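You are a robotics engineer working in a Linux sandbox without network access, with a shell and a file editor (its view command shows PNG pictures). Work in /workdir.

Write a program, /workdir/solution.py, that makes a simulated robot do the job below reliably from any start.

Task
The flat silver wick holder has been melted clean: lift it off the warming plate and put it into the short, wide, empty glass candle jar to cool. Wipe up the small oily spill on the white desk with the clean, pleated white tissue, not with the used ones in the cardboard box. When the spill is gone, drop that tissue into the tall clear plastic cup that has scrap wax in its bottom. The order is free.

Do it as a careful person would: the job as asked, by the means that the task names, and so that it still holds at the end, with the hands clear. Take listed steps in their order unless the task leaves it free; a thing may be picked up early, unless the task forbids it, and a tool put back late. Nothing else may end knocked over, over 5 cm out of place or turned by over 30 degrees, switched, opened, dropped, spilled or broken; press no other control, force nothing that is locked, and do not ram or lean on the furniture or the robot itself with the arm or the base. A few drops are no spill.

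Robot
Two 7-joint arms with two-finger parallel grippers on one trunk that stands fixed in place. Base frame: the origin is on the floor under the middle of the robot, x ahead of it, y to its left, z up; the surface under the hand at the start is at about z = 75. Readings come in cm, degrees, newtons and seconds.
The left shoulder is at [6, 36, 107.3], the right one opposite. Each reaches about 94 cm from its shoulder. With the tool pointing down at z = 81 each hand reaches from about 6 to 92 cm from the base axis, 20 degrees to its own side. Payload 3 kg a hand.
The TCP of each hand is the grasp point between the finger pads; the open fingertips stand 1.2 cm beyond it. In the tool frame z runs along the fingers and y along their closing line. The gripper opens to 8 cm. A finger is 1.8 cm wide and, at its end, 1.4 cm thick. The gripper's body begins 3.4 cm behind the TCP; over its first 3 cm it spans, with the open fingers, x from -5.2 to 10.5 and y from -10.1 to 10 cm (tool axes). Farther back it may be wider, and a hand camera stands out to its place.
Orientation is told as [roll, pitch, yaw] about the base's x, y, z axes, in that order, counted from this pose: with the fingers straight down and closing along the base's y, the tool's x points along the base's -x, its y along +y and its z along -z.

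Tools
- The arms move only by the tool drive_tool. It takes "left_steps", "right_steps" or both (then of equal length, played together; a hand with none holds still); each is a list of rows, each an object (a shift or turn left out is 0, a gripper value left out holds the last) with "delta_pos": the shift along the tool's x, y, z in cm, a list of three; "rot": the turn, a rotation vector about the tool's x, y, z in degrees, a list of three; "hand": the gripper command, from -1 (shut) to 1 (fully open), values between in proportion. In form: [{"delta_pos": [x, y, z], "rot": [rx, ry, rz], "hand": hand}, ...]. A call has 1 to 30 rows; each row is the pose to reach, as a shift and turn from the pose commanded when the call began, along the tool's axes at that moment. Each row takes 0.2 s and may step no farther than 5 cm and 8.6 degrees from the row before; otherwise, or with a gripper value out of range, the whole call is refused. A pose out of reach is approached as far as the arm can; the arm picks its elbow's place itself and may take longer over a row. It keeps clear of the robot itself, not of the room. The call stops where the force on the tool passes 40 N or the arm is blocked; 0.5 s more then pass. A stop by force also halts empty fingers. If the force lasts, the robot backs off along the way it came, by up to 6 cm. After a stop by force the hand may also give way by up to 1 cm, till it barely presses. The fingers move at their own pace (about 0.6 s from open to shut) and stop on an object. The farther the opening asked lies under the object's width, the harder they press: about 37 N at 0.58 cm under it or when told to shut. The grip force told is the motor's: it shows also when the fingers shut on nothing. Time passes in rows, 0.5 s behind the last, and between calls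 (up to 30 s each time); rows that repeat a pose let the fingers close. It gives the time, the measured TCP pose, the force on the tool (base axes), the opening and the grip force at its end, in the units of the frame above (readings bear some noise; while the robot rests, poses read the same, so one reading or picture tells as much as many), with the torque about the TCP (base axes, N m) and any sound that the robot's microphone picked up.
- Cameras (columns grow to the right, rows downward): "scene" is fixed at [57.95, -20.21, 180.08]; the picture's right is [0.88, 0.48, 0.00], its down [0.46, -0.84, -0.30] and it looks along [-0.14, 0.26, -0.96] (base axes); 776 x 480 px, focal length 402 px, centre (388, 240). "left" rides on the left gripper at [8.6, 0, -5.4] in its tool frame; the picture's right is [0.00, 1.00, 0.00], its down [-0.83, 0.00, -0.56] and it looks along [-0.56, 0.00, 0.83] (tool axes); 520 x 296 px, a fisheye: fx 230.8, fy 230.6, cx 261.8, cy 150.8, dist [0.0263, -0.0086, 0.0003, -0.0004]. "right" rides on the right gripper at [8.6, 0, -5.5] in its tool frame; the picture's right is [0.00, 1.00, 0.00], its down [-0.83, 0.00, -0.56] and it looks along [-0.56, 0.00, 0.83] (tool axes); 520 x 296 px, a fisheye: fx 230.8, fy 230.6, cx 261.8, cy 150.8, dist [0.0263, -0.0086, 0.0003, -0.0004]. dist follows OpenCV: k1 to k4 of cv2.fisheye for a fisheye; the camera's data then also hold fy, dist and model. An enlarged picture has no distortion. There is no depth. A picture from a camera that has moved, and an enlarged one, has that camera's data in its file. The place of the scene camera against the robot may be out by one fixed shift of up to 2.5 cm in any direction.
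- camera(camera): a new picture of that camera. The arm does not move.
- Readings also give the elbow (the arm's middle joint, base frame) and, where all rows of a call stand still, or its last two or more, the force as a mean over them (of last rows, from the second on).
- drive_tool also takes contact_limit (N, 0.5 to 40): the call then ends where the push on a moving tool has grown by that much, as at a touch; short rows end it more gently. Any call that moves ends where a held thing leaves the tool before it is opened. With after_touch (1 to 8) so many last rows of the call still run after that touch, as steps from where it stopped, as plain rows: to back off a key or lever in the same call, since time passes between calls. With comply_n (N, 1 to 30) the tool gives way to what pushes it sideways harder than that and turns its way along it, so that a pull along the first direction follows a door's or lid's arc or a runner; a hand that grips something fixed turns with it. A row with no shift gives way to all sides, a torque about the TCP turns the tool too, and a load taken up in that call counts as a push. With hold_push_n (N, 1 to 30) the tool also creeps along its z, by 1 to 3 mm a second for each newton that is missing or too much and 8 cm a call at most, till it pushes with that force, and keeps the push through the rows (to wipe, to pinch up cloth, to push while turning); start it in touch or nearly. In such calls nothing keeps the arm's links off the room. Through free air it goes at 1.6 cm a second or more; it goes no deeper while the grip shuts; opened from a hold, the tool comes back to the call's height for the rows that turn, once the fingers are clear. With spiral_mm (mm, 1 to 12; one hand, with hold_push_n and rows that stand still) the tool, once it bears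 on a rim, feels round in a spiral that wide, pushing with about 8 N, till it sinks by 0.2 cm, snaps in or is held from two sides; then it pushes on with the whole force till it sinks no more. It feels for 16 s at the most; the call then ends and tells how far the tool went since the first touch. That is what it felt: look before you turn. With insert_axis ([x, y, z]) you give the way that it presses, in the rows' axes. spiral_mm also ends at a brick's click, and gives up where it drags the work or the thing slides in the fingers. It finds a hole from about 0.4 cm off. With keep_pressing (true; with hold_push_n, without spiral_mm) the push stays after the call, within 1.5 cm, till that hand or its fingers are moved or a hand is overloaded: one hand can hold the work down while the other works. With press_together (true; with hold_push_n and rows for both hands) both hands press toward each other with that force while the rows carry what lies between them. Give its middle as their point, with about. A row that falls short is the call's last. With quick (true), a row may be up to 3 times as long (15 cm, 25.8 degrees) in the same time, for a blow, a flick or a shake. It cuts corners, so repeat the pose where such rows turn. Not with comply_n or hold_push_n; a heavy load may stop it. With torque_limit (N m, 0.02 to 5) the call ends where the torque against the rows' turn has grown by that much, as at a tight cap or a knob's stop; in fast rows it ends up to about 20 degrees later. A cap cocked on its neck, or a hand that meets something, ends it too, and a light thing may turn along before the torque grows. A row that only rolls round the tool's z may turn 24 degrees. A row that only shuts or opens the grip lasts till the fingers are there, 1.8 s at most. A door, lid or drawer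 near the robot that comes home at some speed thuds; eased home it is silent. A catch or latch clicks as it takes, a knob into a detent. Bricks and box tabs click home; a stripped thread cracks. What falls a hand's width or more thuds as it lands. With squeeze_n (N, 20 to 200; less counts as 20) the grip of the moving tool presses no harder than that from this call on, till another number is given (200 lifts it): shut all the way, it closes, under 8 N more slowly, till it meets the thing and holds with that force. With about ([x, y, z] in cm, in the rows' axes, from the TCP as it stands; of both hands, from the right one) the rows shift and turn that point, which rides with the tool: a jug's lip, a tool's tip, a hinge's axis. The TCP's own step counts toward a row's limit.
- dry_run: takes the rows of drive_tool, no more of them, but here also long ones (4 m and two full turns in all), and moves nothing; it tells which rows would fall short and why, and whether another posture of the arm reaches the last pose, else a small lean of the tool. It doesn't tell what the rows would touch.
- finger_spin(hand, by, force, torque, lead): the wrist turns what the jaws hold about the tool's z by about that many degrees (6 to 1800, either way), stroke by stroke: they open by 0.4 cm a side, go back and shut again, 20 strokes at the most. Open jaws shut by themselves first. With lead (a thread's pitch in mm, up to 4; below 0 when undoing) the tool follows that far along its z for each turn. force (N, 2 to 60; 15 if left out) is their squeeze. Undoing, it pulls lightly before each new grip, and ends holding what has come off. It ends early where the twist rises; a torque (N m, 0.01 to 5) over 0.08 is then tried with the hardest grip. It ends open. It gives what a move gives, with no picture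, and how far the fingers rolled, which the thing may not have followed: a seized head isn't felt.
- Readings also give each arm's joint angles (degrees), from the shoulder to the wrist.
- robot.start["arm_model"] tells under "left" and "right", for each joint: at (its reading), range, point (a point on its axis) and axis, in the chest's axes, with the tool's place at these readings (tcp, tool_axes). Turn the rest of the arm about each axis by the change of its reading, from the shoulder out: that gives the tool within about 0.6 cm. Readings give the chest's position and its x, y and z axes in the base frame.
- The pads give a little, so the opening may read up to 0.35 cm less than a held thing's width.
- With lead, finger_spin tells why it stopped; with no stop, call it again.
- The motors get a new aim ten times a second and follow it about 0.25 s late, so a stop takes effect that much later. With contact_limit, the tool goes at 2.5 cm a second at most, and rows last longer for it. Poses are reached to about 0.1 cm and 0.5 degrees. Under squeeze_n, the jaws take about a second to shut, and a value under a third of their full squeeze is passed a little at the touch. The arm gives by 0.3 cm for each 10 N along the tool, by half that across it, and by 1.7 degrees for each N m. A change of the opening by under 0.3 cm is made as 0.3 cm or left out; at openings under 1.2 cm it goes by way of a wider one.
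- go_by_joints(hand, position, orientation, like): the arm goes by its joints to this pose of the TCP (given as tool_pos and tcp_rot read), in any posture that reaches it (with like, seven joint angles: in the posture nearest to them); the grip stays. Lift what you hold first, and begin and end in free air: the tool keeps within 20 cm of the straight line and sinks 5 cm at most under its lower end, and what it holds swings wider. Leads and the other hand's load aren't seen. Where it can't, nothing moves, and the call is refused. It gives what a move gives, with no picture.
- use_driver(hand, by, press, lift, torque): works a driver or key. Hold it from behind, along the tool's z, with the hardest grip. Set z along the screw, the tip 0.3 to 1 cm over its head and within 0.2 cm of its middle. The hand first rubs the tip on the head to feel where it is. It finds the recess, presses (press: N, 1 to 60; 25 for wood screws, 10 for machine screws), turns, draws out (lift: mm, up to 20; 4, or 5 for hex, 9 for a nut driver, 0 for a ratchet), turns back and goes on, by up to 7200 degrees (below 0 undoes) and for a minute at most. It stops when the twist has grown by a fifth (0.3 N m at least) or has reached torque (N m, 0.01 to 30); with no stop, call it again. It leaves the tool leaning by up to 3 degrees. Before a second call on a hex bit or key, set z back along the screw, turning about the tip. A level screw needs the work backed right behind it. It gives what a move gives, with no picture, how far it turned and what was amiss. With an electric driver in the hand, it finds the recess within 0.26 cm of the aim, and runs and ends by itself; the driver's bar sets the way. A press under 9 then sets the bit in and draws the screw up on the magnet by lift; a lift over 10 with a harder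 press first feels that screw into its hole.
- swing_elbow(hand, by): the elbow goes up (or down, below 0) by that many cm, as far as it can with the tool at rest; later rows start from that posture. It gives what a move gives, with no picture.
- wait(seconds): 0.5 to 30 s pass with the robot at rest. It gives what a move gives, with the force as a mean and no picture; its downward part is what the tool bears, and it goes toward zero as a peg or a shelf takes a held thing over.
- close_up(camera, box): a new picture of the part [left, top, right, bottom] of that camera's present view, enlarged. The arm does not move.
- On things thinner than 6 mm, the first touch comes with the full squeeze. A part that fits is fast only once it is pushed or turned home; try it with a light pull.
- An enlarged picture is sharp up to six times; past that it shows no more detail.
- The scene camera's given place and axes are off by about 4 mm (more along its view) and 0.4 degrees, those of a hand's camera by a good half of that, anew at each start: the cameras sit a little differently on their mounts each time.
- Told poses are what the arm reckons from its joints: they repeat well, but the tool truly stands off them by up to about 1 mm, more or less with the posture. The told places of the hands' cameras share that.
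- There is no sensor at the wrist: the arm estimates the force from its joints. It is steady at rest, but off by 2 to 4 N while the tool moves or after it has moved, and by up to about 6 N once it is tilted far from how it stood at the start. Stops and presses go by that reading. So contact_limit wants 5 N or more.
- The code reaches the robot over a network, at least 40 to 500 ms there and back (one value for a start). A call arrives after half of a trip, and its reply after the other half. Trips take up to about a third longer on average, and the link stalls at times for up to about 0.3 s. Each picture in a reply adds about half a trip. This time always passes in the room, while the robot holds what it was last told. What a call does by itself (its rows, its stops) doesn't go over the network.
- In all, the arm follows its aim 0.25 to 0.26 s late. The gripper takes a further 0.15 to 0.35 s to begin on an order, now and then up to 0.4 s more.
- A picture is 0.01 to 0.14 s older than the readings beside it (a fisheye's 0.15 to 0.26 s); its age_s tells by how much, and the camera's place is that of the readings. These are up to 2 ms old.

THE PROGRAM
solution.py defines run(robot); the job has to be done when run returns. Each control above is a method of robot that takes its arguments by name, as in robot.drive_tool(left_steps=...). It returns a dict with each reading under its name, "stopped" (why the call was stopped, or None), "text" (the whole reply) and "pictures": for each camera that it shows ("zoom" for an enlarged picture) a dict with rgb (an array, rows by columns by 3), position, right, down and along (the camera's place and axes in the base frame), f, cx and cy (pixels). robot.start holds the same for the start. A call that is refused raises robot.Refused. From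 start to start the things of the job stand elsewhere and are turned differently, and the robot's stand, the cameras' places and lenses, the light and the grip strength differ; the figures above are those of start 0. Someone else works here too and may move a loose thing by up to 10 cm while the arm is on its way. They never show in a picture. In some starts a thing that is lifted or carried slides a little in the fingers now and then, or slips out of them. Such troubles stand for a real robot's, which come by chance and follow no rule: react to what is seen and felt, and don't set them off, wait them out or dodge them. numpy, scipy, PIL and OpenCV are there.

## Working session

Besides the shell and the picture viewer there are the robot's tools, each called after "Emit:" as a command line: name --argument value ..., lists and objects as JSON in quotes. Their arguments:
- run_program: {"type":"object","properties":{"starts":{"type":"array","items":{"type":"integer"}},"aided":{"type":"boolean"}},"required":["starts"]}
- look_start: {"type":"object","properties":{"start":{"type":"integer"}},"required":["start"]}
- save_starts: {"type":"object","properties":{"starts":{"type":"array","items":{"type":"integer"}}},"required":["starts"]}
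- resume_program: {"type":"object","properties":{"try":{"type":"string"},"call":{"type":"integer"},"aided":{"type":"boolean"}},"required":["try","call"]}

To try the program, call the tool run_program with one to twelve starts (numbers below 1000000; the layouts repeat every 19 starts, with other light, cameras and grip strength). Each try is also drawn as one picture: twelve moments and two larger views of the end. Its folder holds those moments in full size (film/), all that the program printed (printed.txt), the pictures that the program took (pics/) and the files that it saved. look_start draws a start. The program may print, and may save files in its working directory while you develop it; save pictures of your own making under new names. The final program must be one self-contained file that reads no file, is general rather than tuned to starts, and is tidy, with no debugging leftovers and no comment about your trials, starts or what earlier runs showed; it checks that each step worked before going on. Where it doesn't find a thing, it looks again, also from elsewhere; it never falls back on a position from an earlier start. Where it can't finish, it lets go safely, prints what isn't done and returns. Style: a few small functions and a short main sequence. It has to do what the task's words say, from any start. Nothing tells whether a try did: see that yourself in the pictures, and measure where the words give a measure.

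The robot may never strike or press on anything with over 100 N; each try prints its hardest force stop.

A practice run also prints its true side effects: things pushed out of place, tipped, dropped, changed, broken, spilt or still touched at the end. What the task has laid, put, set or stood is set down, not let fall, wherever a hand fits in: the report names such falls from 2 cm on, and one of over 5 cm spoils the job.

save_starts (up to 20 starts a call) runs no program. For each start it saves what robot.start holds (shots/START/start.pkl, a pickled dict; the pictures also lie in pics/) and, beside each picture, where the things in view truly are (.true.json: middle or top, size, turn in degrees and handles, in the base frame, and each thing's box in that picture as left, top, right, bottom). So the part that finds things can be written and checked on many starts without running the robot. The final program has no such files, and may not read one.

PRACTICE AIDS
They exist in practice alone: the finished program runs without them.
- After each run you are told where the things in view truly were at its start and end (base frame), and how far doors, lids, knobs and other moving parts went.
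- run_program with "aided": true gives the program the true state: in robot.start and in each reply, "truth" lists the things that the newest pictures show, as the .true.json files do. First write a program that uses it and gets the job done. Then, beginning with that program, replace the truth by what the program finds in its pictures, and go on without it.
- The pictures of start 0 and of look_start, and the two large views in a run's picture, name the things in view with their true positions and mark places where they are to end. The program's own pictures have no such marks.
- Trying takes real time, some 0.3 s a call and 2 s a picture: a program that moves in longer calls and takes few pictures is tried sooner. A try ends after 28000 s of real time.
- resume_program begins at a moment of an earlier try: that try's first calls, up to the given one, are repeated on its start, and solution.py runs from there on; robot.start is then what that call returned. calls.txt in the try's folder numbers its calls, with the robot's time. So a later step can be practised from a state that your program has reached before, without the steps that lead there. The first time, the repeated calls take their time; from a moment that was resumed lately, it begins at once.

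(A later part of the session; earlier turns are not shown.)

View /workdir/viz/m.png

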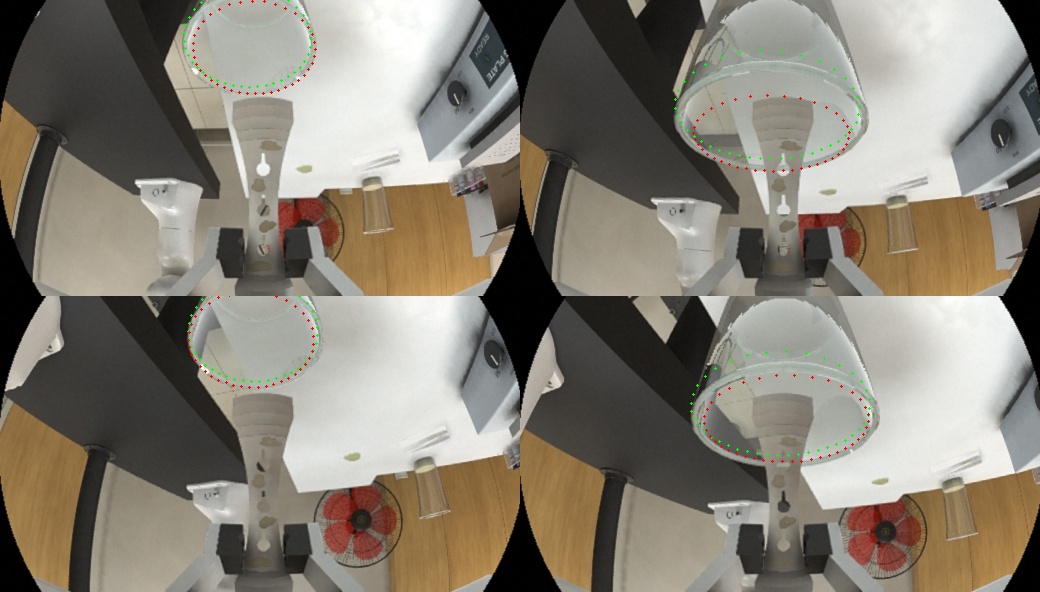

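```bash
cd /workdir && md5sum main.py solution.py main_v7.py && wc -l solution.py && sed -n 1,420p solution.py
```

```text
4e4b548a28cfd67732ee49f7d2c55100  main.py
4e4b548a28cfd67732ee49f7d2c55100  solution.py
4e4b548a28cfd67732ee49f7d2c55100  main_v7.py
847 solution.py
"""Puts the wick holder into the jar, wipes up the spill and drops the tissue into the cup.

Lengths are in cm and angles in degrees. A place in the plan view is a complex number, x + iy.
A pose of a hand is [x, y, z, yaw, pitch]; a pitch above 0 raises the side with the camera.
"""
from collections import namedtuple

import cv2
import numpy as np
from scipy import ndimage
from scipy.spatial.transform import Rotation

# Heights of the desk and of the things that stand on it.
DESK = 75.0
JAR_FLOOR, JAR_RIM = DESK + 0.7, DESK + 8.8
WAX, CUP_RIM = DESK + 2.5, DESK + 15
HOUSING, PLATE_TOP = DESK + 8, DESK + 11.2
FLAP = DESK + 22.4

WORK_CENTRE, WORK_HALF = 62 + 5j, 48  # the area in reach, which is searched
ATTEMPTS = 20

Found = namedtuple("Found", "place angle score z", defaults=[DESK])


class Trouble(Exception):
    """A step has not worked."""


def unit(angle):
    return np.exp(1j * np.radians(angle))


def xyz(place, z):
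    return np.stack(np.broadcast_arrays(np.real(place), np.imag(place), z), -1)


def rotation(yaw, pitch):
    return Rotation.from_euler("xyz", [0, pitch, yaw], degrees=True).as_matrix()


# ---------------------------------------------------------------- pictures

def project(pic, points):
    """The pixels of a hand's fisheye picture on which points fall."""
    ray = points - pic["position"]
    x, y = ray @ pic["right"], ray @ pic["down"]
    r = np.hypot(x, y) + 1e-9
    angle = np.arctan2(r, ray @ pic["along"])
    scale = angle * np.polyval([*pic["dist"][::-1], 1], angle ** 2) / r
    return np.stack([pic["cx"] + pic["f"] * x * scale, pic["cy"] + pic["fy"] * y * scale], -1)


def prepare(pic, opening):
    """Adds to a picture its log colours, taken against the desk's white, and the part that is free of the hand."""
    row, column = np.indices(pic["rgb"].shape[:2])
    x, y = np.abs(column - pic["cx"]) / pic["f"], (row - pic["cy"]) / pic["f"]
    fingers = (y > 0.22) & (x > 0.047 * opening - 0.04) & (x < 0.06 * opening + y - 0.09)
    free = (np.hypot(x, y) < 1.08) & (y < 0.62 - 0.2 * x) & ~fingers
    pic = dict(pic, tone=np.log(pic["rgb"] + np.float32(12)), free=np.uint8(free))
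    tone, seen = Grid(WORK_CENTRE, 35, 0.5).view(pic, DESK)
    shown = tone[seen] if seen.any() else pic["tone"][free]
    return dict(pic, tone=pic["tone"] - np.median(shown[shown.mean(-1) >= np.median(shown.mean(-1))], 0))


def without(pic, things):
    """The picture with the parts blanked that these sets of points cover."""
    free = pic["free"].copy()
    for points in things:
        cv2.fillConvexPoly(free, cv2.convexHull(np.int32(project(pic, points))), 0)
    return dict(pic, free=free)


class Grid:
    """A level square of cells onto which pictures are drawn."""

    def __init__(self, centre, half, cell):
        steps = np.arange(-round(half / cell), round(half / cell) + 1) * cell
        self.centre, self.cell, self.places = centre, cell, centre + steps[:, None] + 1j * steps

    def view(self, pic, z):
        """The picture's colours at height z, and the cells that it shows."""
        pixels = np.float32(project(pic, xyz(self.places, z)) - 0.5)
        seen = cv2.erode(cv2.remap(pic["free"], pixels, None, cv2.INTER_NEAREST), np.ones((5, 5), np.uint8))
        return cv2.remap(pic["tone"], pixels, None, cv2.INTER_LINEAR, borderMode=cv2.BORDER_REPLICATE), seen > 0

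    def mean(self, pics, z, measure):
        """A measure of the colours at height z, averaged over the pictures; cells that few show count less."""
        views = [self.view(pic, z) for pic in pics]
        return sum(measure(tone) * seen for tone, seen in views) / (sum(seen for _, seen in views) + 0.5)

    def blur(self, values, sigma):
        return cv2.GaussianBlur(np.float32(values), (0, 0), sigma / self.cell)

    def ring_mean(self, values, inner, outer):
        distance = np.abs(Grid(0, outer, self.cell).places)
        ring = (distance >= inner) & (distance <= outer)
        return cv2.filter2D(np.float32(values), -1, np.float32(ring / ring.sum()))

    def lookup(self, values, places):
        index = (places - self.places[0, 0]) / self.cell
        return ndimage.map_coordinates(values, [index.real, index.imag], order=1)

    def best(self, scores, within=np.inf):
        scores = np.where(np.abs(self.places - self.centre) <= within, scores, -1)
        return Found(self.places.flat[scores.argmax()], 0, scores.max())


def edges(tone, soft=0.01):
    """Edges as complex numbers: twice the angle of the normal, and a size that levels off at 1."""
    smooth = cv2.GaussianBlur(tone, (0, 0), 0.8)
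    squared = (((cv2.Sobel(smooth, -1, 0, 1) + 1j * cv2.Sobel(smooth, -1, 1, 0)) / 8) ** 2).mean(-1)
    return squared / (np.abs(squared) + soft ** 2)


# ---------------------------------------------------------------- things with a known outline

def outline(*lines):
    """Points along polylines, each with the edge that is to be seen there."""
    parts = []
    for line in lines:
        for a, b in zip(line[:-1], line[1:]):
            n = max(1, round(abs(b - a) / 0.1))
            parts.append([a + (b - a) * (np.arange(n) + 0.5) / n, np.full(n, -((b - a) / abs(b - a)) ** 2)])
    return np.hstack(parts)


def circle(radius, centre=0, corners=40):
    return centre + radius * unit(np.linspace(0, 360, corners + 1))


def rectangle(length, width):
    return (length * np.array([1, -1, -1, 1, 1]) + 1j * width * np.array([1, 1, -1, -1, 1])) / 2


def mirrored(*quarter):
    quarter = np.array(quarter)
    return quarter, -quarter, quarter.conj(), -quarter.conj()


# A shape is a list of (height, outline, weight); the holder's heights count from what it lies on.
JAR = [(JAR_RIM, outline(circle(3.9)), 2), (DESK + 0.2, outline(circle(3.7)), 1)]
CUP = [(CUP_RIM, outline(circle(4.15)), 2), (WAX, outline(circle(3.15)), 1)]
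PLATE = [(PLATE_TOP, outline(rectangle(20.3, 10.8)), 2), (HOUSING, outline(rectangle(28.2, 15.8)), 1)]
BOX = [(FLAP, outline(rectangle(8.3, 22.6)), 2), (DESK, outline([4.2 - 11.4j, 4.2 + 11.4j]), 1)]
HOLDER = [(0.8, outline(*mirrored(0.66j, 0.8 + 0.69j, 1.6 + 0.78j, 2.4 + 0.92j, 3.15 + 1.12j)), 3),
          (0.25, outline(*mirrored(3.15 + 1.12j, 4.15 + 1.45j, 5 + 1.45j, 5.17 + 0.75j, 5.25)), 3),
          (0.8, outline(*(circle(0.29, along, 9) for along in (-1.85, 0, 1.85))), 2)]


def agreement(field, line, angle, cell):
    """For each cell: how well a field of edges agrees with an outline that is turned by angle and laid there."""
    spots, normals = line[0] * unit(angle) / cell, line[1] * unit(2 * angle) / line.shape[1]
    reach = int(np.abs(spots).max()) + 2
    kernel = np.zeros((2 * reach + 1,) * 2, complex)
    for corner in (0, 1, 1j, 1 + 1j):
        cells = np.floor(spots.real) + 1j * np.floor(spots.imag) + corner
        share = (1 - np.abs((spots - cells).real)) * (1 - np.abs((spots - cells).imag))
        np.add.at(kernel, (reach + np.int32(cells.real), reach + np.int32(cells.imag)), normals * share)
    return sum(cv2.filter2D(np.float32(part(field)), -1, np.float32(part(kernel)), borderType=cv2.BORDER_CONSTANT)
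               for part in (np.real, np.imag))


def match(shape, pics, near, within, cell, angles=(0,), base=0.0, soft=0.01, possible=np.isfinite):
    """Where, and how turned, a shape fits the pictures best, among the possible places within a distance of one."""
    grid = Grid(near, within + max(np.abs(line[0]).max() for _, line, _ in shape) + 1, cell)
    total = sum(weight for _, _, weight in shape)
    parts = [(grid.mean(pics, base + z, lambda tone: edges(tone, soft)) * weight / total, line)
             for z, line, weight in shape]
    open_to_it = possible(grid.places)
    fits = (grid.best(open_to_it * sum(agreement(field, line, angle, cell) for field, line in parts), within)
            ._replace(angle=angle, z=base) for angle in angles)
    return max(fits, key=lambda found: found.score)


def find_jar(pic, near):
    return match(JAR, [pic], near, 12, 0.1)


def find_cup(pic, near):
    return match(CUP, [pic], near, 12, 0.1)


def find_holder(pics, near, within, room):
    """The holder as it lies on the plate, across the jar's rim, or on a part of the desk that was free at first."""
    views = ((pics, PLATE_TOP, room.on_plate), (pics, JAR_RIM, room.over_jar),
             ([room.bare(pic) for pic in pics], DESK, room.was_free))
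    fits = (match(HOLDER, seen, near, within, 0.1 if within < 20 else 0.2, range(0, 180, 3), z, 0.015, possible)
            for seen, z, possible in views)
    return max(fits, key=lambda found: found.score)


# ---------------------------------------------------------------- things without one

def whitish(grid, tone):
    smooth = grid.blur(tone, 0.4)
    return (smooth.mean(-1) > -0.55) & (np.ptp(smooth, axis=-1) < 0.1)


def against_desk(grid, tone):
    """The colours taken against those of the bare desk around each cell."""
    desk = np.float32(whitish(grid, tone))[..., None] + 1e-4
    return tone - grid.blur(tone * desk, 8) / grid.blur(desk, 8)[..., None]


def texture(grid, tone, soft):
    """The strength of the fine edges, without the slopes of shadows."""
    return np.abs(edges(tone - grid.blur(tone, 0.8), soft))


def paper(grid, tone, fresh):
    """How much each cell looks like the tissue: creased, and a little warmer than the desk or, once used, darker."""
    smooth = grid.blur(against_desk(grid, tone), 0.3)
    shade, warmth = smooth.mean(-1), smooth[..., 0] - smooth[..., 2]
    grey = grid.blur((shade > (-0.45 if fresh else -1.2)) & (np.ptp(smooth, axis=-1) < 0.17), 0.7) > 0.9
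    tint = np.maximum(warmth / 0.02, 0 if fresh else -shade / 0.15 - 1)
    return grey * tint.clip(0, 1) * grid.blur(texture(grid, tone, 0.005), 0.5)


def find_tissue(pics, near, within, room, fresh=False):
    """The middle of the tissue, and the direction of its pleats."""
    grid, pics = Grid(near, within + 10, 0.25), [room.bare(pic) for pic in pics]
    likeness = grid.mean(pics, DESK + 0.5, lambda tone: paper(grid, tone, fresh)) * room.on_desk(grid.places)
    busy = grid.mean(pics, DESK + 0.5, lambda tone: np.abs(edges(tone, 0.03)))
    found = grid.best(grid.blur(grid.ring_mean(likeness, 0, 4.5) - 0.7 * grid.ring_mean(busy, 8, 10), 1), within)
    creases = grid.mean(pics, DESK + 0.5, edges)[np.abs(grid.places - found.place) < 4].sum()
    return found._replace(angle=np.degrees(np.angle(-creases)) / 2)


def oil(grid, tone):
    """How yellow-green each cell is; glare, which is brighter than the desk, does not count."""
    red, green, blue = np.moveaxis(against_desk(grid, tone), -1, 0)
    return np.min([green - blue, 3 * (green - red) + 0.15, (0.03 - blue).clip(0)], axis=0)


def find_spill(pics, room):
    """A yellow-green patch with bare desk all round it."""
    grid, pics = Grid(WORK_CENTRE, WORK_HALF, 0.3), [room.bare(pic) for pic in pics]
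    oily = grid.mean(pics, DESK, lambda tone: oil(grid, tone))
    tinted = grid.mean(pics, DESK, lambda tone: np.ptp(against_desk(grid, tone), axis=-1))
    return grid.best((grid.ring_mean(oily, 0, 1.2) - 2 * grid.ring_mean(tinted, 4, 6)) * room.on_desk(grid.places))


def oily_cells(pic, near, room):
    """The places around a place that show oil."""
    grid = Grid(near, 8, 0.1)
    tone, seen = grid.view(room.bare(pic), DESK)
    distance, seen = np.abs(grid.places - near), seen & room.on_desk(grid.places)
    if seen[distance < 2].mean() < 0.9:
        raise Trouble("the place of the spill is hidden")
    amount = grid.blur(oil(grid, tone), 0.15)
    return grid.places[seen & (distance < 6) & (amount > np.median(amount[seen]) + 0.05)]


def edge_share(pic, place, z, radius):
    """The share of edges within a circle; in a vessel seen from above, it grows when something lies inside."""
    grid = Grid(place, radius + 1.5, 0.1)
    tone, _ = grid.view(pic, z)
    return np.abs(edges(grid.blur(tone, 0.15)))[np.abs(grid.places - place) < radius].mean()


def tissue_on_rim(pic, cup, share):
    """Seen from above: where the used tissue hangs at the cup's rim, if it hides that share of it."""
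    grid = Grid(cup, 5, 0.1)
    tone = grid.blur(grid.view(pic, CUP_RIM)[0], 0.1)
    grey = (tone.mean(-1) < -0.4) & (np.ptp(tone, axis=-1) < 0.15)
    rim = np.abs(np.abs(grid.places - cup) - 3.6) < 0.3
    return grid.places[grey].mean() if grey[rim].mean() > share else None


# ---------------------------------------------------------------- the desk and what stands on it

def solid(found, plan, top):
    """Points on the walls and the top of an upright thing with this plan view."""
    rim = outline(plan)[0][::10]
    places = found.place + unit(found.angle) * np.r_[rim, rim * 0.7, rim * 0.35]
    return np.vstack([xyz(places, z) for z in np.arange(top, DESK - 3, -4).clip(DESK)])


class Room:
    """What was last seen where."""

    def __init__(self, pics, first):
        self.first, self.grid = first or self, Grid(WORK_CENTRE, WORK_HALF + 15, 0.5)
        self.map_desk(pics)
        self.plate = match(PLATE, pics, WORK_CENTRE, WORK_HALF, 0.4, range(0, 180, 3), possible=self.on_desk)
        self.box = match(BOX, pics, WORK_CENTRE, WORK_HALF, 0.4, range(-60, 60, 3), possible=self.by_dark_wall)
        self.cup = match(CUP, pics, WORK_CENTRE, WORK_HALF, 0.25, possible=self.on_desk)
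        cupless = [without(pic, [solid(self.cup, circle(4.3), CUP_RIM)]) for pic in pics]
        self.jar = match(JAR, cupless, WORK_CENTRE, WORK_HALF, 0.25, possible=self.on_desk)
        self.tissue = find_tissue(pics, WORK_CENTRE, WORK_HALF, self, fresh=True)
        self.spill = find_spill(pics, self)
        edged = self.grid.mean(map(self.bare, pics), DESK, lambda tone: texture(self.grid, tone, 0.02))
        self.busy = self.grid.blur(edged, 2)

    def map_desk(self, pics):
        """Finds how far within the white desk's border each place lies, and where dark things stand."""
        grid = self.grid
        labels, _ = ndimage.label(grid.blur(grid.mean(pics, DESK, lambda tone: whitish(grid, tone)), 1) > 0.4)
        desk = labels == 1 + np.bincount(labels.ravel())[1:].argmax()
        widened = ndimage.binary_fill_holes(ndimage.distance_transform_edt(~desk, grid.cell) <= 5)
        self.inset = ndimage.distance_transform_edt(widened, grid.cell) - 5
        dark = grid.mean(pics, DESK + 3, lambda tone: tone.mean(-1) < -0.9) > 0.5
        self.clutter = xyz(grid.places[dark & (self.inset > 3)][::3], DESK + 6.5)
        self.dim_share = grid.ring_mean(grid.mean(pics, DESK, lambda tone: tone.mean(-1) < -0.7) > 0.5, 0, 12)

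    def on_desk(self, places):
        return self.grid.lookup(self.inset, places) > 1.5

    def by_dark_wall(self, places):
        return (self.grid.lookup(self.inset, places) > -1) & (self.grid.lookup(self.dim_share, places) > 0.15)

    def was_free(self, places):
        return self.on_desk(places) & (self.grid.lookup(self.first.busy, places) < 0.17)

    def solids(self):
        return dict(jar=solid(self.jar, circle(4.2), JAR_RIM), cup=solid(self.cup, circle(4.3), CUP_RIM),
                    plate=np.vstack([solid(self.plate, rectangle(21.5, 12), PLATE_TOP),
                                     solid(self.plate, rectangle(29.5, 18.5), HOUSING)]),
                    box=solid(self.box, np.r_[rectangle(26, 23) + 8.7], FLAP))

    def bare(self, pic):
        """The picture without the things that stand on the desk."""
        return without(pic, self.solids().values())

    def on_plate(self, places):
        local = (places - self.plate.place) / unit(self.plate.angle)
        return (np.abs(local.real) < 11) & (np.abs(local.imag) < 6)

    def over_jar(self, places):
        return np.abs(places - self.jar.place) < 3

    def update(self, pic):
        """Follows the jar and the cup where a picture shows them elsewhere, and tells whether it does."""
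        moved = False
        for name, shape in (("jar", JAR), ("cup", CUP)):
            place = getattr(self, name).place
            seen = match(shape, [pic], place, 12, 0.2)
            if seen.score > 0.36 and abs(seen.place - place) > 1.5:
                setattr(self, name, seen)
                moved = True
        return moved

    def clearance(self, hand, poses, ignore=None):
        """The least distance between the things and a hand that goes through these poses."""
        points = np.vstack([self.clutter] + [points for name, points in self.solids().items() if name != ignore])
        least = 10
        for pose in poses:
            local = (points[np.linalg.norm(points - pose[:3], axis=1) < 35] - pose[:3]) @ tool_axes(pose)
            low, high = hand.boxes(pose).transpose(1, 0, 2)[:, :, None]
            least = np.linalg.norm(np.maximum(low - local, local - high).clip(0), axis=-1).min(initial=least)
        return least


# ---------------------------------------------------------------- the hands

# Points and boxes (low corner, high corner) in the tool's frame.
CAMERA, CAMERA_LEAN = (8.6, 0, -5.4), 34
FINGERTIP, HELD_END = (0, 0, 1.2), (4.5, 0, 5.4)
HAND_BOXES = [((-2.6, -10.4, -15.5), (2.6, 10.4, -3.4)), ((-5.2, -4, -8), (0, 4, -4.3)),
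              ((0, -3.5, -10.5), (11, 3.5, -4.5)), ((-5, -5, -28), (5, 5, -9))]
WRIST_BOX = np.array(((-8, -8, -28), (8, 8, -15)))
WRIST_BACK, WRIST_ASIDE, ARM_LENGTH = 20.7, 8.8, 71.3
LOAD_BOXES = {None: [], "holder": [((1, -1.5, 2), (5, 1.5, 6))], "tissue": [((-3, -3, 0), (3, 3, 5))]}
STEEP, UPENDED = 38, -30  # the pitches at which the holder is taken, and stood in the jar
TIGHT = 0.4  # the least clearance that is ever accepted
LEAST_WIDTH = {"holder": 0.8, "tissue": 0.06}


def tool_axes(pose):
    return rotation(pose[3], pose[4]) * [-1, 1, -1]


def pose_with(point, at, yaw, pitch):
    """The pose that brings a point of the tool to a point of the room."""
    pose = np.array([0, 0, 0, yaw, pitch], float)
    pose[:3] = at - tool_axes(pose) @ point
    return pose


def pose_to_see(target, distance, lean, yaw, above=0):
    """The pose whose camera sees a point at a lean from the vertical, by an angle above the picture's middle."""
    return pose_with(CAMERA, target + distance * rotation(yaw, -lean)[:, 2], yaw, CAMERA_LEAN - lean - above)


def raised(pose, by):
    return pose + [0, 0, by, 0, 0]


def shifted(pose, by):
    return pose + [by.real, by.imag, 0, 0, 0]


def along(corners, step, turn):
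    """Poses from the first corner through the others, no farther apart than a step and a turn."""
    poses = []
    for a, b in zip(corners[:-1], corners[1:]):
        count = int(np.ceil(max(np.linalg.norm((b - a)[:3]) / step, np.linalg.norm((b - a)[3:]) / turn)))
        poses += [a + (b - a) * (k + 1) / count for k in range(count)]
    return poses or [corners[-1]]


def touching(place, z, yaw, pitch):
    """The pose in which the lowest part of the fingertips stands on a place."""
    return pose_with(np.add(FINGERTIP, (-0.9 * np.sign(pitch), 0, 0)), xyz(place, z), yaw, pitch)


def holder_grasps(holder):
    """The poses that take the holder by its edges, a little off its middle, with the fingertips on the surface."""
    yaws = sorted((holder.angle + 180 * k for k in (-2, -1, 0)), key=lambda yaw: abs(yaw + 60))
    return [touching(holder.place + 1.6 * unit(yaw), holder.z, yaw, STEEP) for yaw in yaws[:2]]


def strokes(cells, heading):
    """A path that begins beside the oily cells, crosses their middle and then covers them in lanes."""
    local = cells / unit(heading)
    ends = np.array([local.real.min() - 2, local.real.max() + 2])
    lanes = np.linspace(local.imag.min() - 0.5, local.imag.max() + 0.5, int(np.ptp(local.imag)) + 3)
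    lanes = np.roll(lanes, -(len(lanes) // 2))
    path = [ends[::(-1) ** k] + 1j * lane for k, lane in enumerate(lanes)]
```

```bash
cd /workdir && sed -n 420,850p solution.py
```

```text
    path = [ends[::(-1) ** k] + 1j * lane for k, lane in enumerate(lanes)]
    return np.r_[path[0][0] - 3.5, np.ravel(path)] * unit(heading)


class Hand:
    def __init__(self, robot, side, sign, yaws):
        self.robot, self.side, self.yaws = robot, side, yaws
        self.shoulder, self.rest = np.array([6, 36 * sign, 107]), np.array([45, 48 * sign, 115, 0, 0])
        self.pose, self.load, self.taken_at, self.lost_at = np.zeros(5), None, None, None
        self.note(robot.start)

    def note(self, reply):
        angles = reply[self.side + "_tcp_rot"]
        yaw = self.pose[3] + (angles[2] - self.pose[3] + 180) % 360 - 180
        self.pose = np.r_[reply[self.side + "_tool_pos"], yaw, angles[1]]
        self.axes = Rotation.from_euler("xyz", angles, degrees=True).as_matrix() * [-1, 1, -1]
        self.width = reply[self.side + "_grip_width"]
        return reply

    def place(self):
        return complex(*self.pose[:2])

    def boxes(self, pose):
        """The hand, its load and the wrist, which stands out toward the shoulder."""
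        toward = (self.shoulder - pose[:3]) @ tool_axes(pose) * [1, 1, 0]
        return np.array([*HAND_BOXES, *LOAD_BOXES[self.load], WRIST_BOX + 8 * toward / np.linalg.norm(toward)])

    def over(self, pose, z):
        """The pose lifted to a height at least, and drawn toward the shoulder where the arm would be too short."""
        pose = raised(pose, max(0, z - pose[2]))
        while True:
            toward = self.shoulder - pose[:3]
            local = toward @ tool_axes(pose)
            if np.hypot(np.hypot(*local[:2]) - WRIST_ASIDE, local[2] + WRIST_BACK) < ARM_LENGTH:
                return pose
            pose[:2] += 0.2 * toward[:2] / np.hypot(*toward[:2])

    def yaws_from(self, liked, step=15):
        """The yaws that the wrist can take, beginning at the one liked best."""
        return sorted(range(self.yaws[0], self.yaws[1] + 1, step), key=lambda yaw: abs(yaw - liked))

    def steps(self, poses):
        turns = [Rotation.from_matrix(self.axes.T @ tool_axes(pose)).as_rotvec(degrees=True) for pose in poses]
        return {self.side + "_steps": [dict(delta_pos=((pose - self.pose)[:3] @ self.axes).tolist(), rot=turn.tolist())
                                       for pose, turn in zip(poses, turns)]}

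    def reaches(self, corners):
        poses = along([self.pose, *corners], 30, 45)
        return len(poses) <= 30 and "every row is in reach" in self.robot.dry_run(**self.steps(poses))["text"]

    def drive(self, poses, level=False, **options):
        """Runs through the poses, or level with where it is, and tells why it stopped if it did."""
        for first in range(0, len(poses), 24):
            part = [raised(pose, (self.pose[2] - pose[2]) * level) for pose in poses[first:first + 24]]
            stopped = self.note(self.robot.drive_tool(**self.steps(part), **options))["stopped"]
            if stopped and self.load:
                self.note(self.robot.wait(seconds=1))
            self.check_load()
            if stopped:
                return stopped
        return None

    def move(self, *corners, step=None):
        stopped = self.drive(along([self.pose, *corners], step or (3 if self.load else 4.5), 6 if self.load else 7))
        if stopped or np.linalg.norm((self.pose - corners[-1])[:3]) > 1.5:
            raise Trouble(f"the {self.side} hand did not get there ({stopped or 'out of reach'})")

    def rise(self, by):
        self.move(self.over(self.pose, self.pose[2] + by), step=1)

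    def unwind(self):
        """Where the arm's posture bars the way to rest, lifts the hand and takes it there by the joints."""
        top = self.over(self.pose, 110)
        if self.reaches([top, self.rest]):
            return
        self.drive(along([self.pose, top], 3, 5))
        if self.pose[2] > FLAP:
            reply = self.robot.go_by_joints(hand=self.side, position=self.rest[:3].tolist(), orientation=[0, 0, 0],
                                            like=self.robot.start[self.side + "_joint angles"])
            self.pose = self.rest
            self.note(reply)

    def lower(self, pose, step):
        """Goes gently to a pose, and tells whether it touched something on the way."""
        return bool(self.drive(along([self.pose, pose], step, 2), contact_limit=6))

    def touch_down(self, pose, early):
        """Feels for the surface on which the hand or its load is to stand, up to a distance above a pose."""
        touched = self.lower(raised(pose, 1), 0.5) or self.lower(raised(pose, -1.2), 0.15)
        if not touched or self.pose[2] > pose[2] + early:
            raise Trouble("the surface is not at the height expected")

    def grip(self, width, **options):
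        self.note(self.robot.drive_tool(**{self.side + "_steps": [dict(hand=width / 4 - 1)]}, **options))

    def take(self, name, **options):
        self.grip(0, **options)
        self.load, self.taken_at = name, self.pose
        self.check_load()

    def feel_for(self, name):
        """Shuts the fingers, and notes a thing as held if it is between them."""
        self.grip(0)
        self.load = name if self.width > LEAST_WIDTH[name] else None

    def release(self, width):
        self.load, self.lost_at = None, self.place()
        self.grip(width)

    def check_load(self):
        if self.load and self.width < LEAST_WIDTH[self.load]:
            name, self.load, self.lost_at = self.load, None, self.place()
            raise Trouble(f"the {name} is not in the fingers")

    def picture(self):
        self.note(self.robot.wait(seconds=0.5))
        self.check_load()
        return prepare(self.robot.camera(camera=self.side)["pictures"][self.side], self.width)


# ---------------------------------------------------------------- the job

class Job:
    def __init__(self, robot):
        self.robot, self.room, self.first_room, self.surveys = robot, None, None, 0
        self.left, self.right = Hand(robot, "left", 1, (-225, 60)), Hand(robot, "right", -1, (-60, 180))
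        self.oil = self.on_rim = None

    def survey(self):
        """Looks over the desk with both hands, each time from other places."""
        shift, yaw = [(0, 0), (4, 20), (-4, -20)][self.surveys % 3]
        self.surveys += 1
        pics = []
        for x, pitch in ((38, 20), (56, 20), (68, 15), (72, -15)):
            for hand, y in ((self.left, 22), (self.right, -20)):
                hand.move(hand.over(hand.pose, 108), np.array([x + shift, y, 110, yaw, pitch]))
                pics.append(hand.picture())
        self.room = Room(pics, self.first_room)
        self.first_room = self.room.first
        for hand, find in ((self.left, find_holder), (self.right, find_tissue)):
            if hand.lost_at is not None:
                hand.lost_at = find(pics, hand.lost_at, 30, self.room).place

    def route(self, hand, goal):
        """The corners of a way up, across above everything, and down."""
        for height in range(99 if hand.load else 95, 125, 4):
            ends = [hand.over(pose, max(height, min(hand.pose[2], goal[2]))) for pose in (hand.pose, goal)]
            across = [hand.over(pose, 0) for pose in ends[:1] + along(ends, 18, 28)]
            if self.room.clearance(hand, along(across, 4, 15)) > 2.5:
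                break
        return [*across, goal]

    def travel(self, hand, goal):
        other = self.right if hand is self.left else self.left
        if goal is not hand.rest and np.linalg.norm(other.pose - other.rest) > 5:
            self.travel(other, other.rest)
        hand.move(*self.route(hand, goal))

    def choose(self, hand, ways, ignore=None, wanted=2.5):
        """Of several ways to do something, each a list of poses, the first that is clear and in reach, in and out."""
        def in_reach(poses):
            return hand.reaches([*self.route(hand, poses[0]), *poses[1:], hand.over(poses[-1], 105)])

        tight = []
        for poses in ways:
            gap = self.room.clearance(hand, along([hand.over(poses[0], poses[0][2] + 15), *poses], 3, 10), ignore)
            if gap >= wanted and in_reach(poses):
                return poses
            if TIGHT < gap < wanted:
                tight.append((gap, poses))
        for _, poses in sorted(tight, key=lambda way: -way[0]):
            if in_reach(poses):
                return poses
        raise Trouble(f"the {hand.side} hand has no clear way")

    def look(self, hand, target, distance, yaw, lean=0):
        """A picture of a point, past what the hand holds and from as near to the given side as it can get."""
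        above = 0 if hand is self.left and not hand.load else 22
        ways = ([pose_to_see(target, distance + back, lean + more, turned, above)]
                for back, more in ((0, 0), (4, 20), (10, 35)) for turned in hand.yaws_from(yaw, 30))
        self.travel(hand, *self.choose(hand, ways))
        pic = hand.picture()
        self.room.update(pic)
        return pic

    def seek(self, hand, name, target, distance, find, enough, yaw=None):
        """Looks for a thing around a point, from one side after another. Returns it with the picture."""
        yaw = hand.pose[3] if yaw is None else yaw
        for turn, lean, back in ((0, 0, 0), (70, 10, 6), (-70, 10, 6)):
            pic = self.look(hand, target, distance + back, yaw + turn, lean)
            found = find(pic, complex(*target[:2]))
            if found.score > enough:
                return found, pic
        self.room = None
        raise Trouble(f"the {name} is not to be seen")

    def close_in(self, hand, name, place, pose, heights, find, enough, slack=1.5):
        """Comes down toward a pose in stages, and checks at each that the thing is still at its place.

        Returns the shift that the first of these close looks asks for.
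        """
        def offset():
            pic = hand.picture()
            seen = find(pic, place)
            if self.room.update(pic) or seen.score < enough or abs(seen.place - place) > slack:
                raise Trouble(f"the {name} is no longer where it was")
            return seen.place - place

        self.travel(hand, hand.over(pose, pose[2] + heights[0]))
        shift = offset()
        for height in heights[1:]:
            if hand.lower(raised(shifted(pose, shift), height), 0.5):
                raise Trouble(f"the hand has met something above the {name}")
            offset()
        return shift

    # ------------------------------------------------------------ the wick holder

    def holder_in_jar(self):
        self.room.jar, pic = self.seek(self.left, "jar", xyz(self.room.jar.place, JAR_RIM), 22, find_jar, 0.3)
        jar, let_go = self.room.jar.place, self.left.taken_at is not None and not self.left.load
        filled = let_go and edge_share(pic, jar, JAR_FLOOR, 1.6) > 0.25
        return filled and find_holder([pic], jar, 3, self.room).score < 0.25

    def pick_holder(self):
        """Takes the holder by its edges, with the hand pitched so that it can later be stood upright."""
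        hand, room = self.left, self.room
        if hand.lost_at is None:
            hand.lost_at = room.plate.place

        def find(pic, place):
            return find_holder([pic], place, 14, room)

        hand.grip(5)
        target = xyz(hand.lost_at, PLATE_TOP if room.on_plate(hand.lost_at) else DESK)
        holder, _ = self.seek(hand, "wick holder", target, 25, find, 0.28, yaw=np.mean(hand.yaws))
        hand.lost_at = holder.place
        try:
            pose, = self.choose(hand, ([grasp] for grasp in holder_grasps(holder)), wanted=1)
        except Trouble:
            self.slide_holder(holder, find)
            raise Trouble("the wick holder had to be slid into the open") from None
        pose = shifted(pose, self.close_in(hand, "wick holder", holder.place, pose, (8, 2.5), find, 0.2))
        hand.touch_down(pose, 0.7)
        hand.move(raised(hand.pose, 0.05))
        hand.take("holder", squeeze_n=25)
        hand.rise(4)

    def can_take(self, holder):
        """Whether the holder could be taken if it lay so, clear of the spill and the tissue."""
        hand, room = self.left, self.room
        surface = room.on_plate if holder.z == PLATE_TOP else room.on_desk
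        return (surface(holder.place + np.array([-5, 5]) * unit(holder.angle)).all()
                and all(abs(holder.place - thing.place) > 11 for thing in (room.spill, room.tissue))
                and any(room.clearance(hand, [grasp]) > 1.5 and hand.reaches(self.route(hand, grasp))
                        for grasp in holder_grasps(holder)))

    def slide_holder(self, holder, find):
        """Draws a holder that lies too near to something into the open, under the shut fingertips."""
        hand = self.left
        presses = (touching(holder.place + aside * unit(holder.angle), holder.z + 0.8, yaw, pitch)
                   for aside in (0, 2, -2) for pitch in (0, 12, 25, STEEP) for yaw in hand.yaws_from(hand.pose[3]))
        presses = [press for press in presses if self.room.clearance(hand, [press]) > TIGHT][:40]
        slides = (far * unit(heading) for far in range(4, 25, 4) for heading in range(0, 360, 30))
        ways = ([press, shifted(press, slide)]
                for slide in slides if self.can_take(holder._replace(place=holder.place + slide)) for press in presses)
        start, end = self.choose(hand, ways, wanted=1)
        shift = self.close_in(hand, "wick holder", holder.place, start, (8,), find, 0.2)
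        hand.grip(0)
        hand.touch_down(shifted(start, shift), 0.7)
        pressed = raised(hand.pose, -0.35)
        hand.drive(along([hand.pose, pressed, pressed + end - start], 0.5, 5), contact_limit=20)
        hand.lost_at = (holder.place + hand.place()) / 2
        hand.rise(4)

    def place_holder(self):
        """Leads the holder end first down the jar's middle, sets that end on the floor and lets it lean."""
        hand = self.left
        if not hand.load:
            self.pick_holder()
        jar = self.room.jar.place
        stages = (0.3, JAR_RIM - 2), (1.8, JAR_FLOOR)
        ways = ([pose_with(HELD_END, xyz(jar - aside * unit(yaw), z), yaw, UPENDED) for aside, z in stages]
                for yaw in hand.yaws_from(hand.pose[3]))
        entry, floor = self.choose(hand, ways, "jar")
        shift = self.close_in(hand, "jar", jar, entry, (6, 0), find_jar, 0.1)
        hand.touch_down(shifted(floor, shift), 4)
        hand.release(hand.width + 0.8)
        hand.move(raised(shifted(hand.pose, -unit(floor[3])), 7), step=1)

    # ------------------------------------------------------------ the spill

    def spill_gone(self):
        """Looks for oil where it was last seen; only two clean views count as clean."""
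        hand, room = self.right, self.room
        near = room.spill.place if self.oil is None else self.oil.mean()
        for turn in (0, 80 if hand.pose[3] < 60 else -80):
            cells = oily_cells(self.look(hand, xyz(near, DESK), 28, hand.pose[3] + turn), near, room)
            if len(cells) > 3:
                self.oil = cells
                return False
        if self.oil is None:
            self.room = None
            raise Trouble("the spill is not to be seen")
        return True

    def pick_tissue(self):
        """Pinches the tissue up by its middle, across the pleats where there is room for that."""
        hand, room = self.right, self.room
        near = room.tissue.place if hand.lost_at is None else hand.lost_at

        def find(pic, place):
            return find_tissue([pic], place, 13, room)

        hand.grip(6)
        tissue, _ = self.seek(hand, "tissue", xyz(near, DESK), 32, find, 0.18)
        hand.lost_at = tissue.place
        yaws = sorted(hand.yaws_from(0, 10), key=lambda yaw: abs((yaw - tissue.angle + 90) % 180 - 90))
        ways = ([touching(tissue.place, DESK, yaw, pitch)] for pitch in (0, 20, -15, 35) for yaw in yaws)
        pose, = self.choose(hand, ways, wanted=2)
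        pose = shifted(pose, self.close_in(hand, "tissue", tissue.place, pose, (14, 6), find, 0.1, slack=3.5))
        hand.touch_down(pose, 1.2)
        hand.take("tissue")
        hand.rise(8)

    def wipe(self):
        """Sets the tissue down beside the oil and rubs over it, lane by lane."""
        hand = self.right
        if not hand.load:
            self.pick_tissue()
        ways = ([touching(place, DESK, yaw, 0) for place in strokes(self.oil, yaw + side)]
                for yaw in hand.yaws_from(hand.pose[3], 20) for side in (180, 0, 90, -90))
        poses = self.choose(hand, ways)
        self.travel(hand, raised(poses[0], 6))
        hand.touch_down(poses[0], 1.5)
        stopped = hand.drive(along(poses, 1, 5), level=True, hold_push_n=5)
        hand.rise(8)
        if stopped:
            raise Trouble(f"the wiping was stopped ({stopped})")

    # ------------------------------------------------------------ the cup

    def tissue_in_cup(self):
        hand = self.right
        self.room.cup, pic = self.seek(hand, "cup", xyz(self.room.cup.place, CUP_RIM), 18, find_cup, 0.3)
        inside = edge_share(pic, self.room.cup.place, CUP_RIM, 3) > 0.6
        self.on_rim = tissue_on_rim(pic, self.room.cup.place, 0.04 if inside else 0.12)
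        return inside and self.on_rim is None and not hand.load

    def pinch_off_rim(self):
        """Takes the tissue by what stands above the cup's rim, if anything does."""
        hand = self.right
        ways = ([touching(self.on_rim, CUP_RIM + 0.4 - pitch / 20, yaw, pitch)]
                for pitch in (0, -10, -20) for yaw in hand.yaws_from(hand.pose[3]))
        pose, = self.choose(hand, ways, "cup")
        hand.grip(6)
        self.travel(hand, hand.over(pose, pose[2] + 6))
        hand.lower(pose, 0.5)
        hand.feel_for("tissue")
        hand.rise(8)

    def drop_tissue(self):
        """Pushes the tissue into the cup's mouth, twists it off the fingers and opens as wide as the cup allows."""
        hand = self.right
        if not hand.load and self.on_rim is None:
            self.pick_tissue()
        elif not hand.load:
            self.pinch_off_rim()
        cup = self.room.cup.place
        ways = ([pose_with(FINGERTIP, xyz(cup, CUP_RIM - depth - pitch / 20), yaw + turn, pitch)
                 for depth, turn in ((-8.5, 0), (3.5, 0), (2.4, 0), (2.4, twist), (2.4, -twist), (2.4, 0))]
                for twist in (60, 30, 0) for pitch in (0, -10, -20) for yaw in hand.yaws_from(15))
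        _, deepest, *twists = self.choose(hand, ways, "cup")
        shift = self.close_in(hand, "cup", cup, deepest, (12, 5, 0), find_cup, 0.1, slack=2.5)
        hand.move(shifted(twists[0], shift), step=0.5)
        hand.release(1.8)
        hand.move(*(shifted(pose, shift) for pose in twists))
        for height, width in ((0.9, 3.6), (2, 7)):
            hand.move(raised(hand.pose, height), step=0.5)
            hand.grip(width)
        hand.rise(8)
        hand.feel_for("tissue")

    # ------------------------------------------------------------ the sequence

    def achieve(self, is_done, act):
        """Acts until a look shows that a part of the job is done, and tells whether it is."""
        troubled = False
        for remaining in reversed(range(ATTEMPTS)):
            try:
                if troubled:
                    troubled = False
                    self.left.unwind()
                    self.right.unwind()
                if self.room is None:
                    self.survey()
                if is_done():
                    return True
                if remaining:
                    act()
            except (Trouble, self.robot.Refused) as trouble:
                print("Looking again:", trouble)
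                troubled = True
        return False

    def hands_clear(self):
        return all(np.linalg.norm(hand.pose - hand.rest) < 5 for hand in (self.left, self.right))

    def withdraw(self):
        """Lays back what a hand still holds, and takes both hands away."""
        for hand in (self.left, self.right):
            if hand.load:
                self.travel(hand, raised(hand.taken_at, 6))
                hand.lower(raised(hand.taken_at, -0.5), 0.3)
                hand.release(5)
            self.travel(hand, hand.rest)


def run(robot):
    job = Job(robot)
    cooled = job.achieve(job.holder_in_jar, job.place_holder)
    wiped = job.achieve(job.spill_gone, job.wipe)
    binned = wiped and job.achieve(job.tissue_in_cup, job.drop_tissue)
    clear = job.achieve(job.hands_clear, job.withdraw)
    for done, what in ((cooled, "the wick holder is not in the jar"), (wiped, "the spill is not wiped up"),
                       (binned, "the tissue is not in the cup"), (clear, "the hands are not clear")):
        if not done:
            print("Not done:", what)
```

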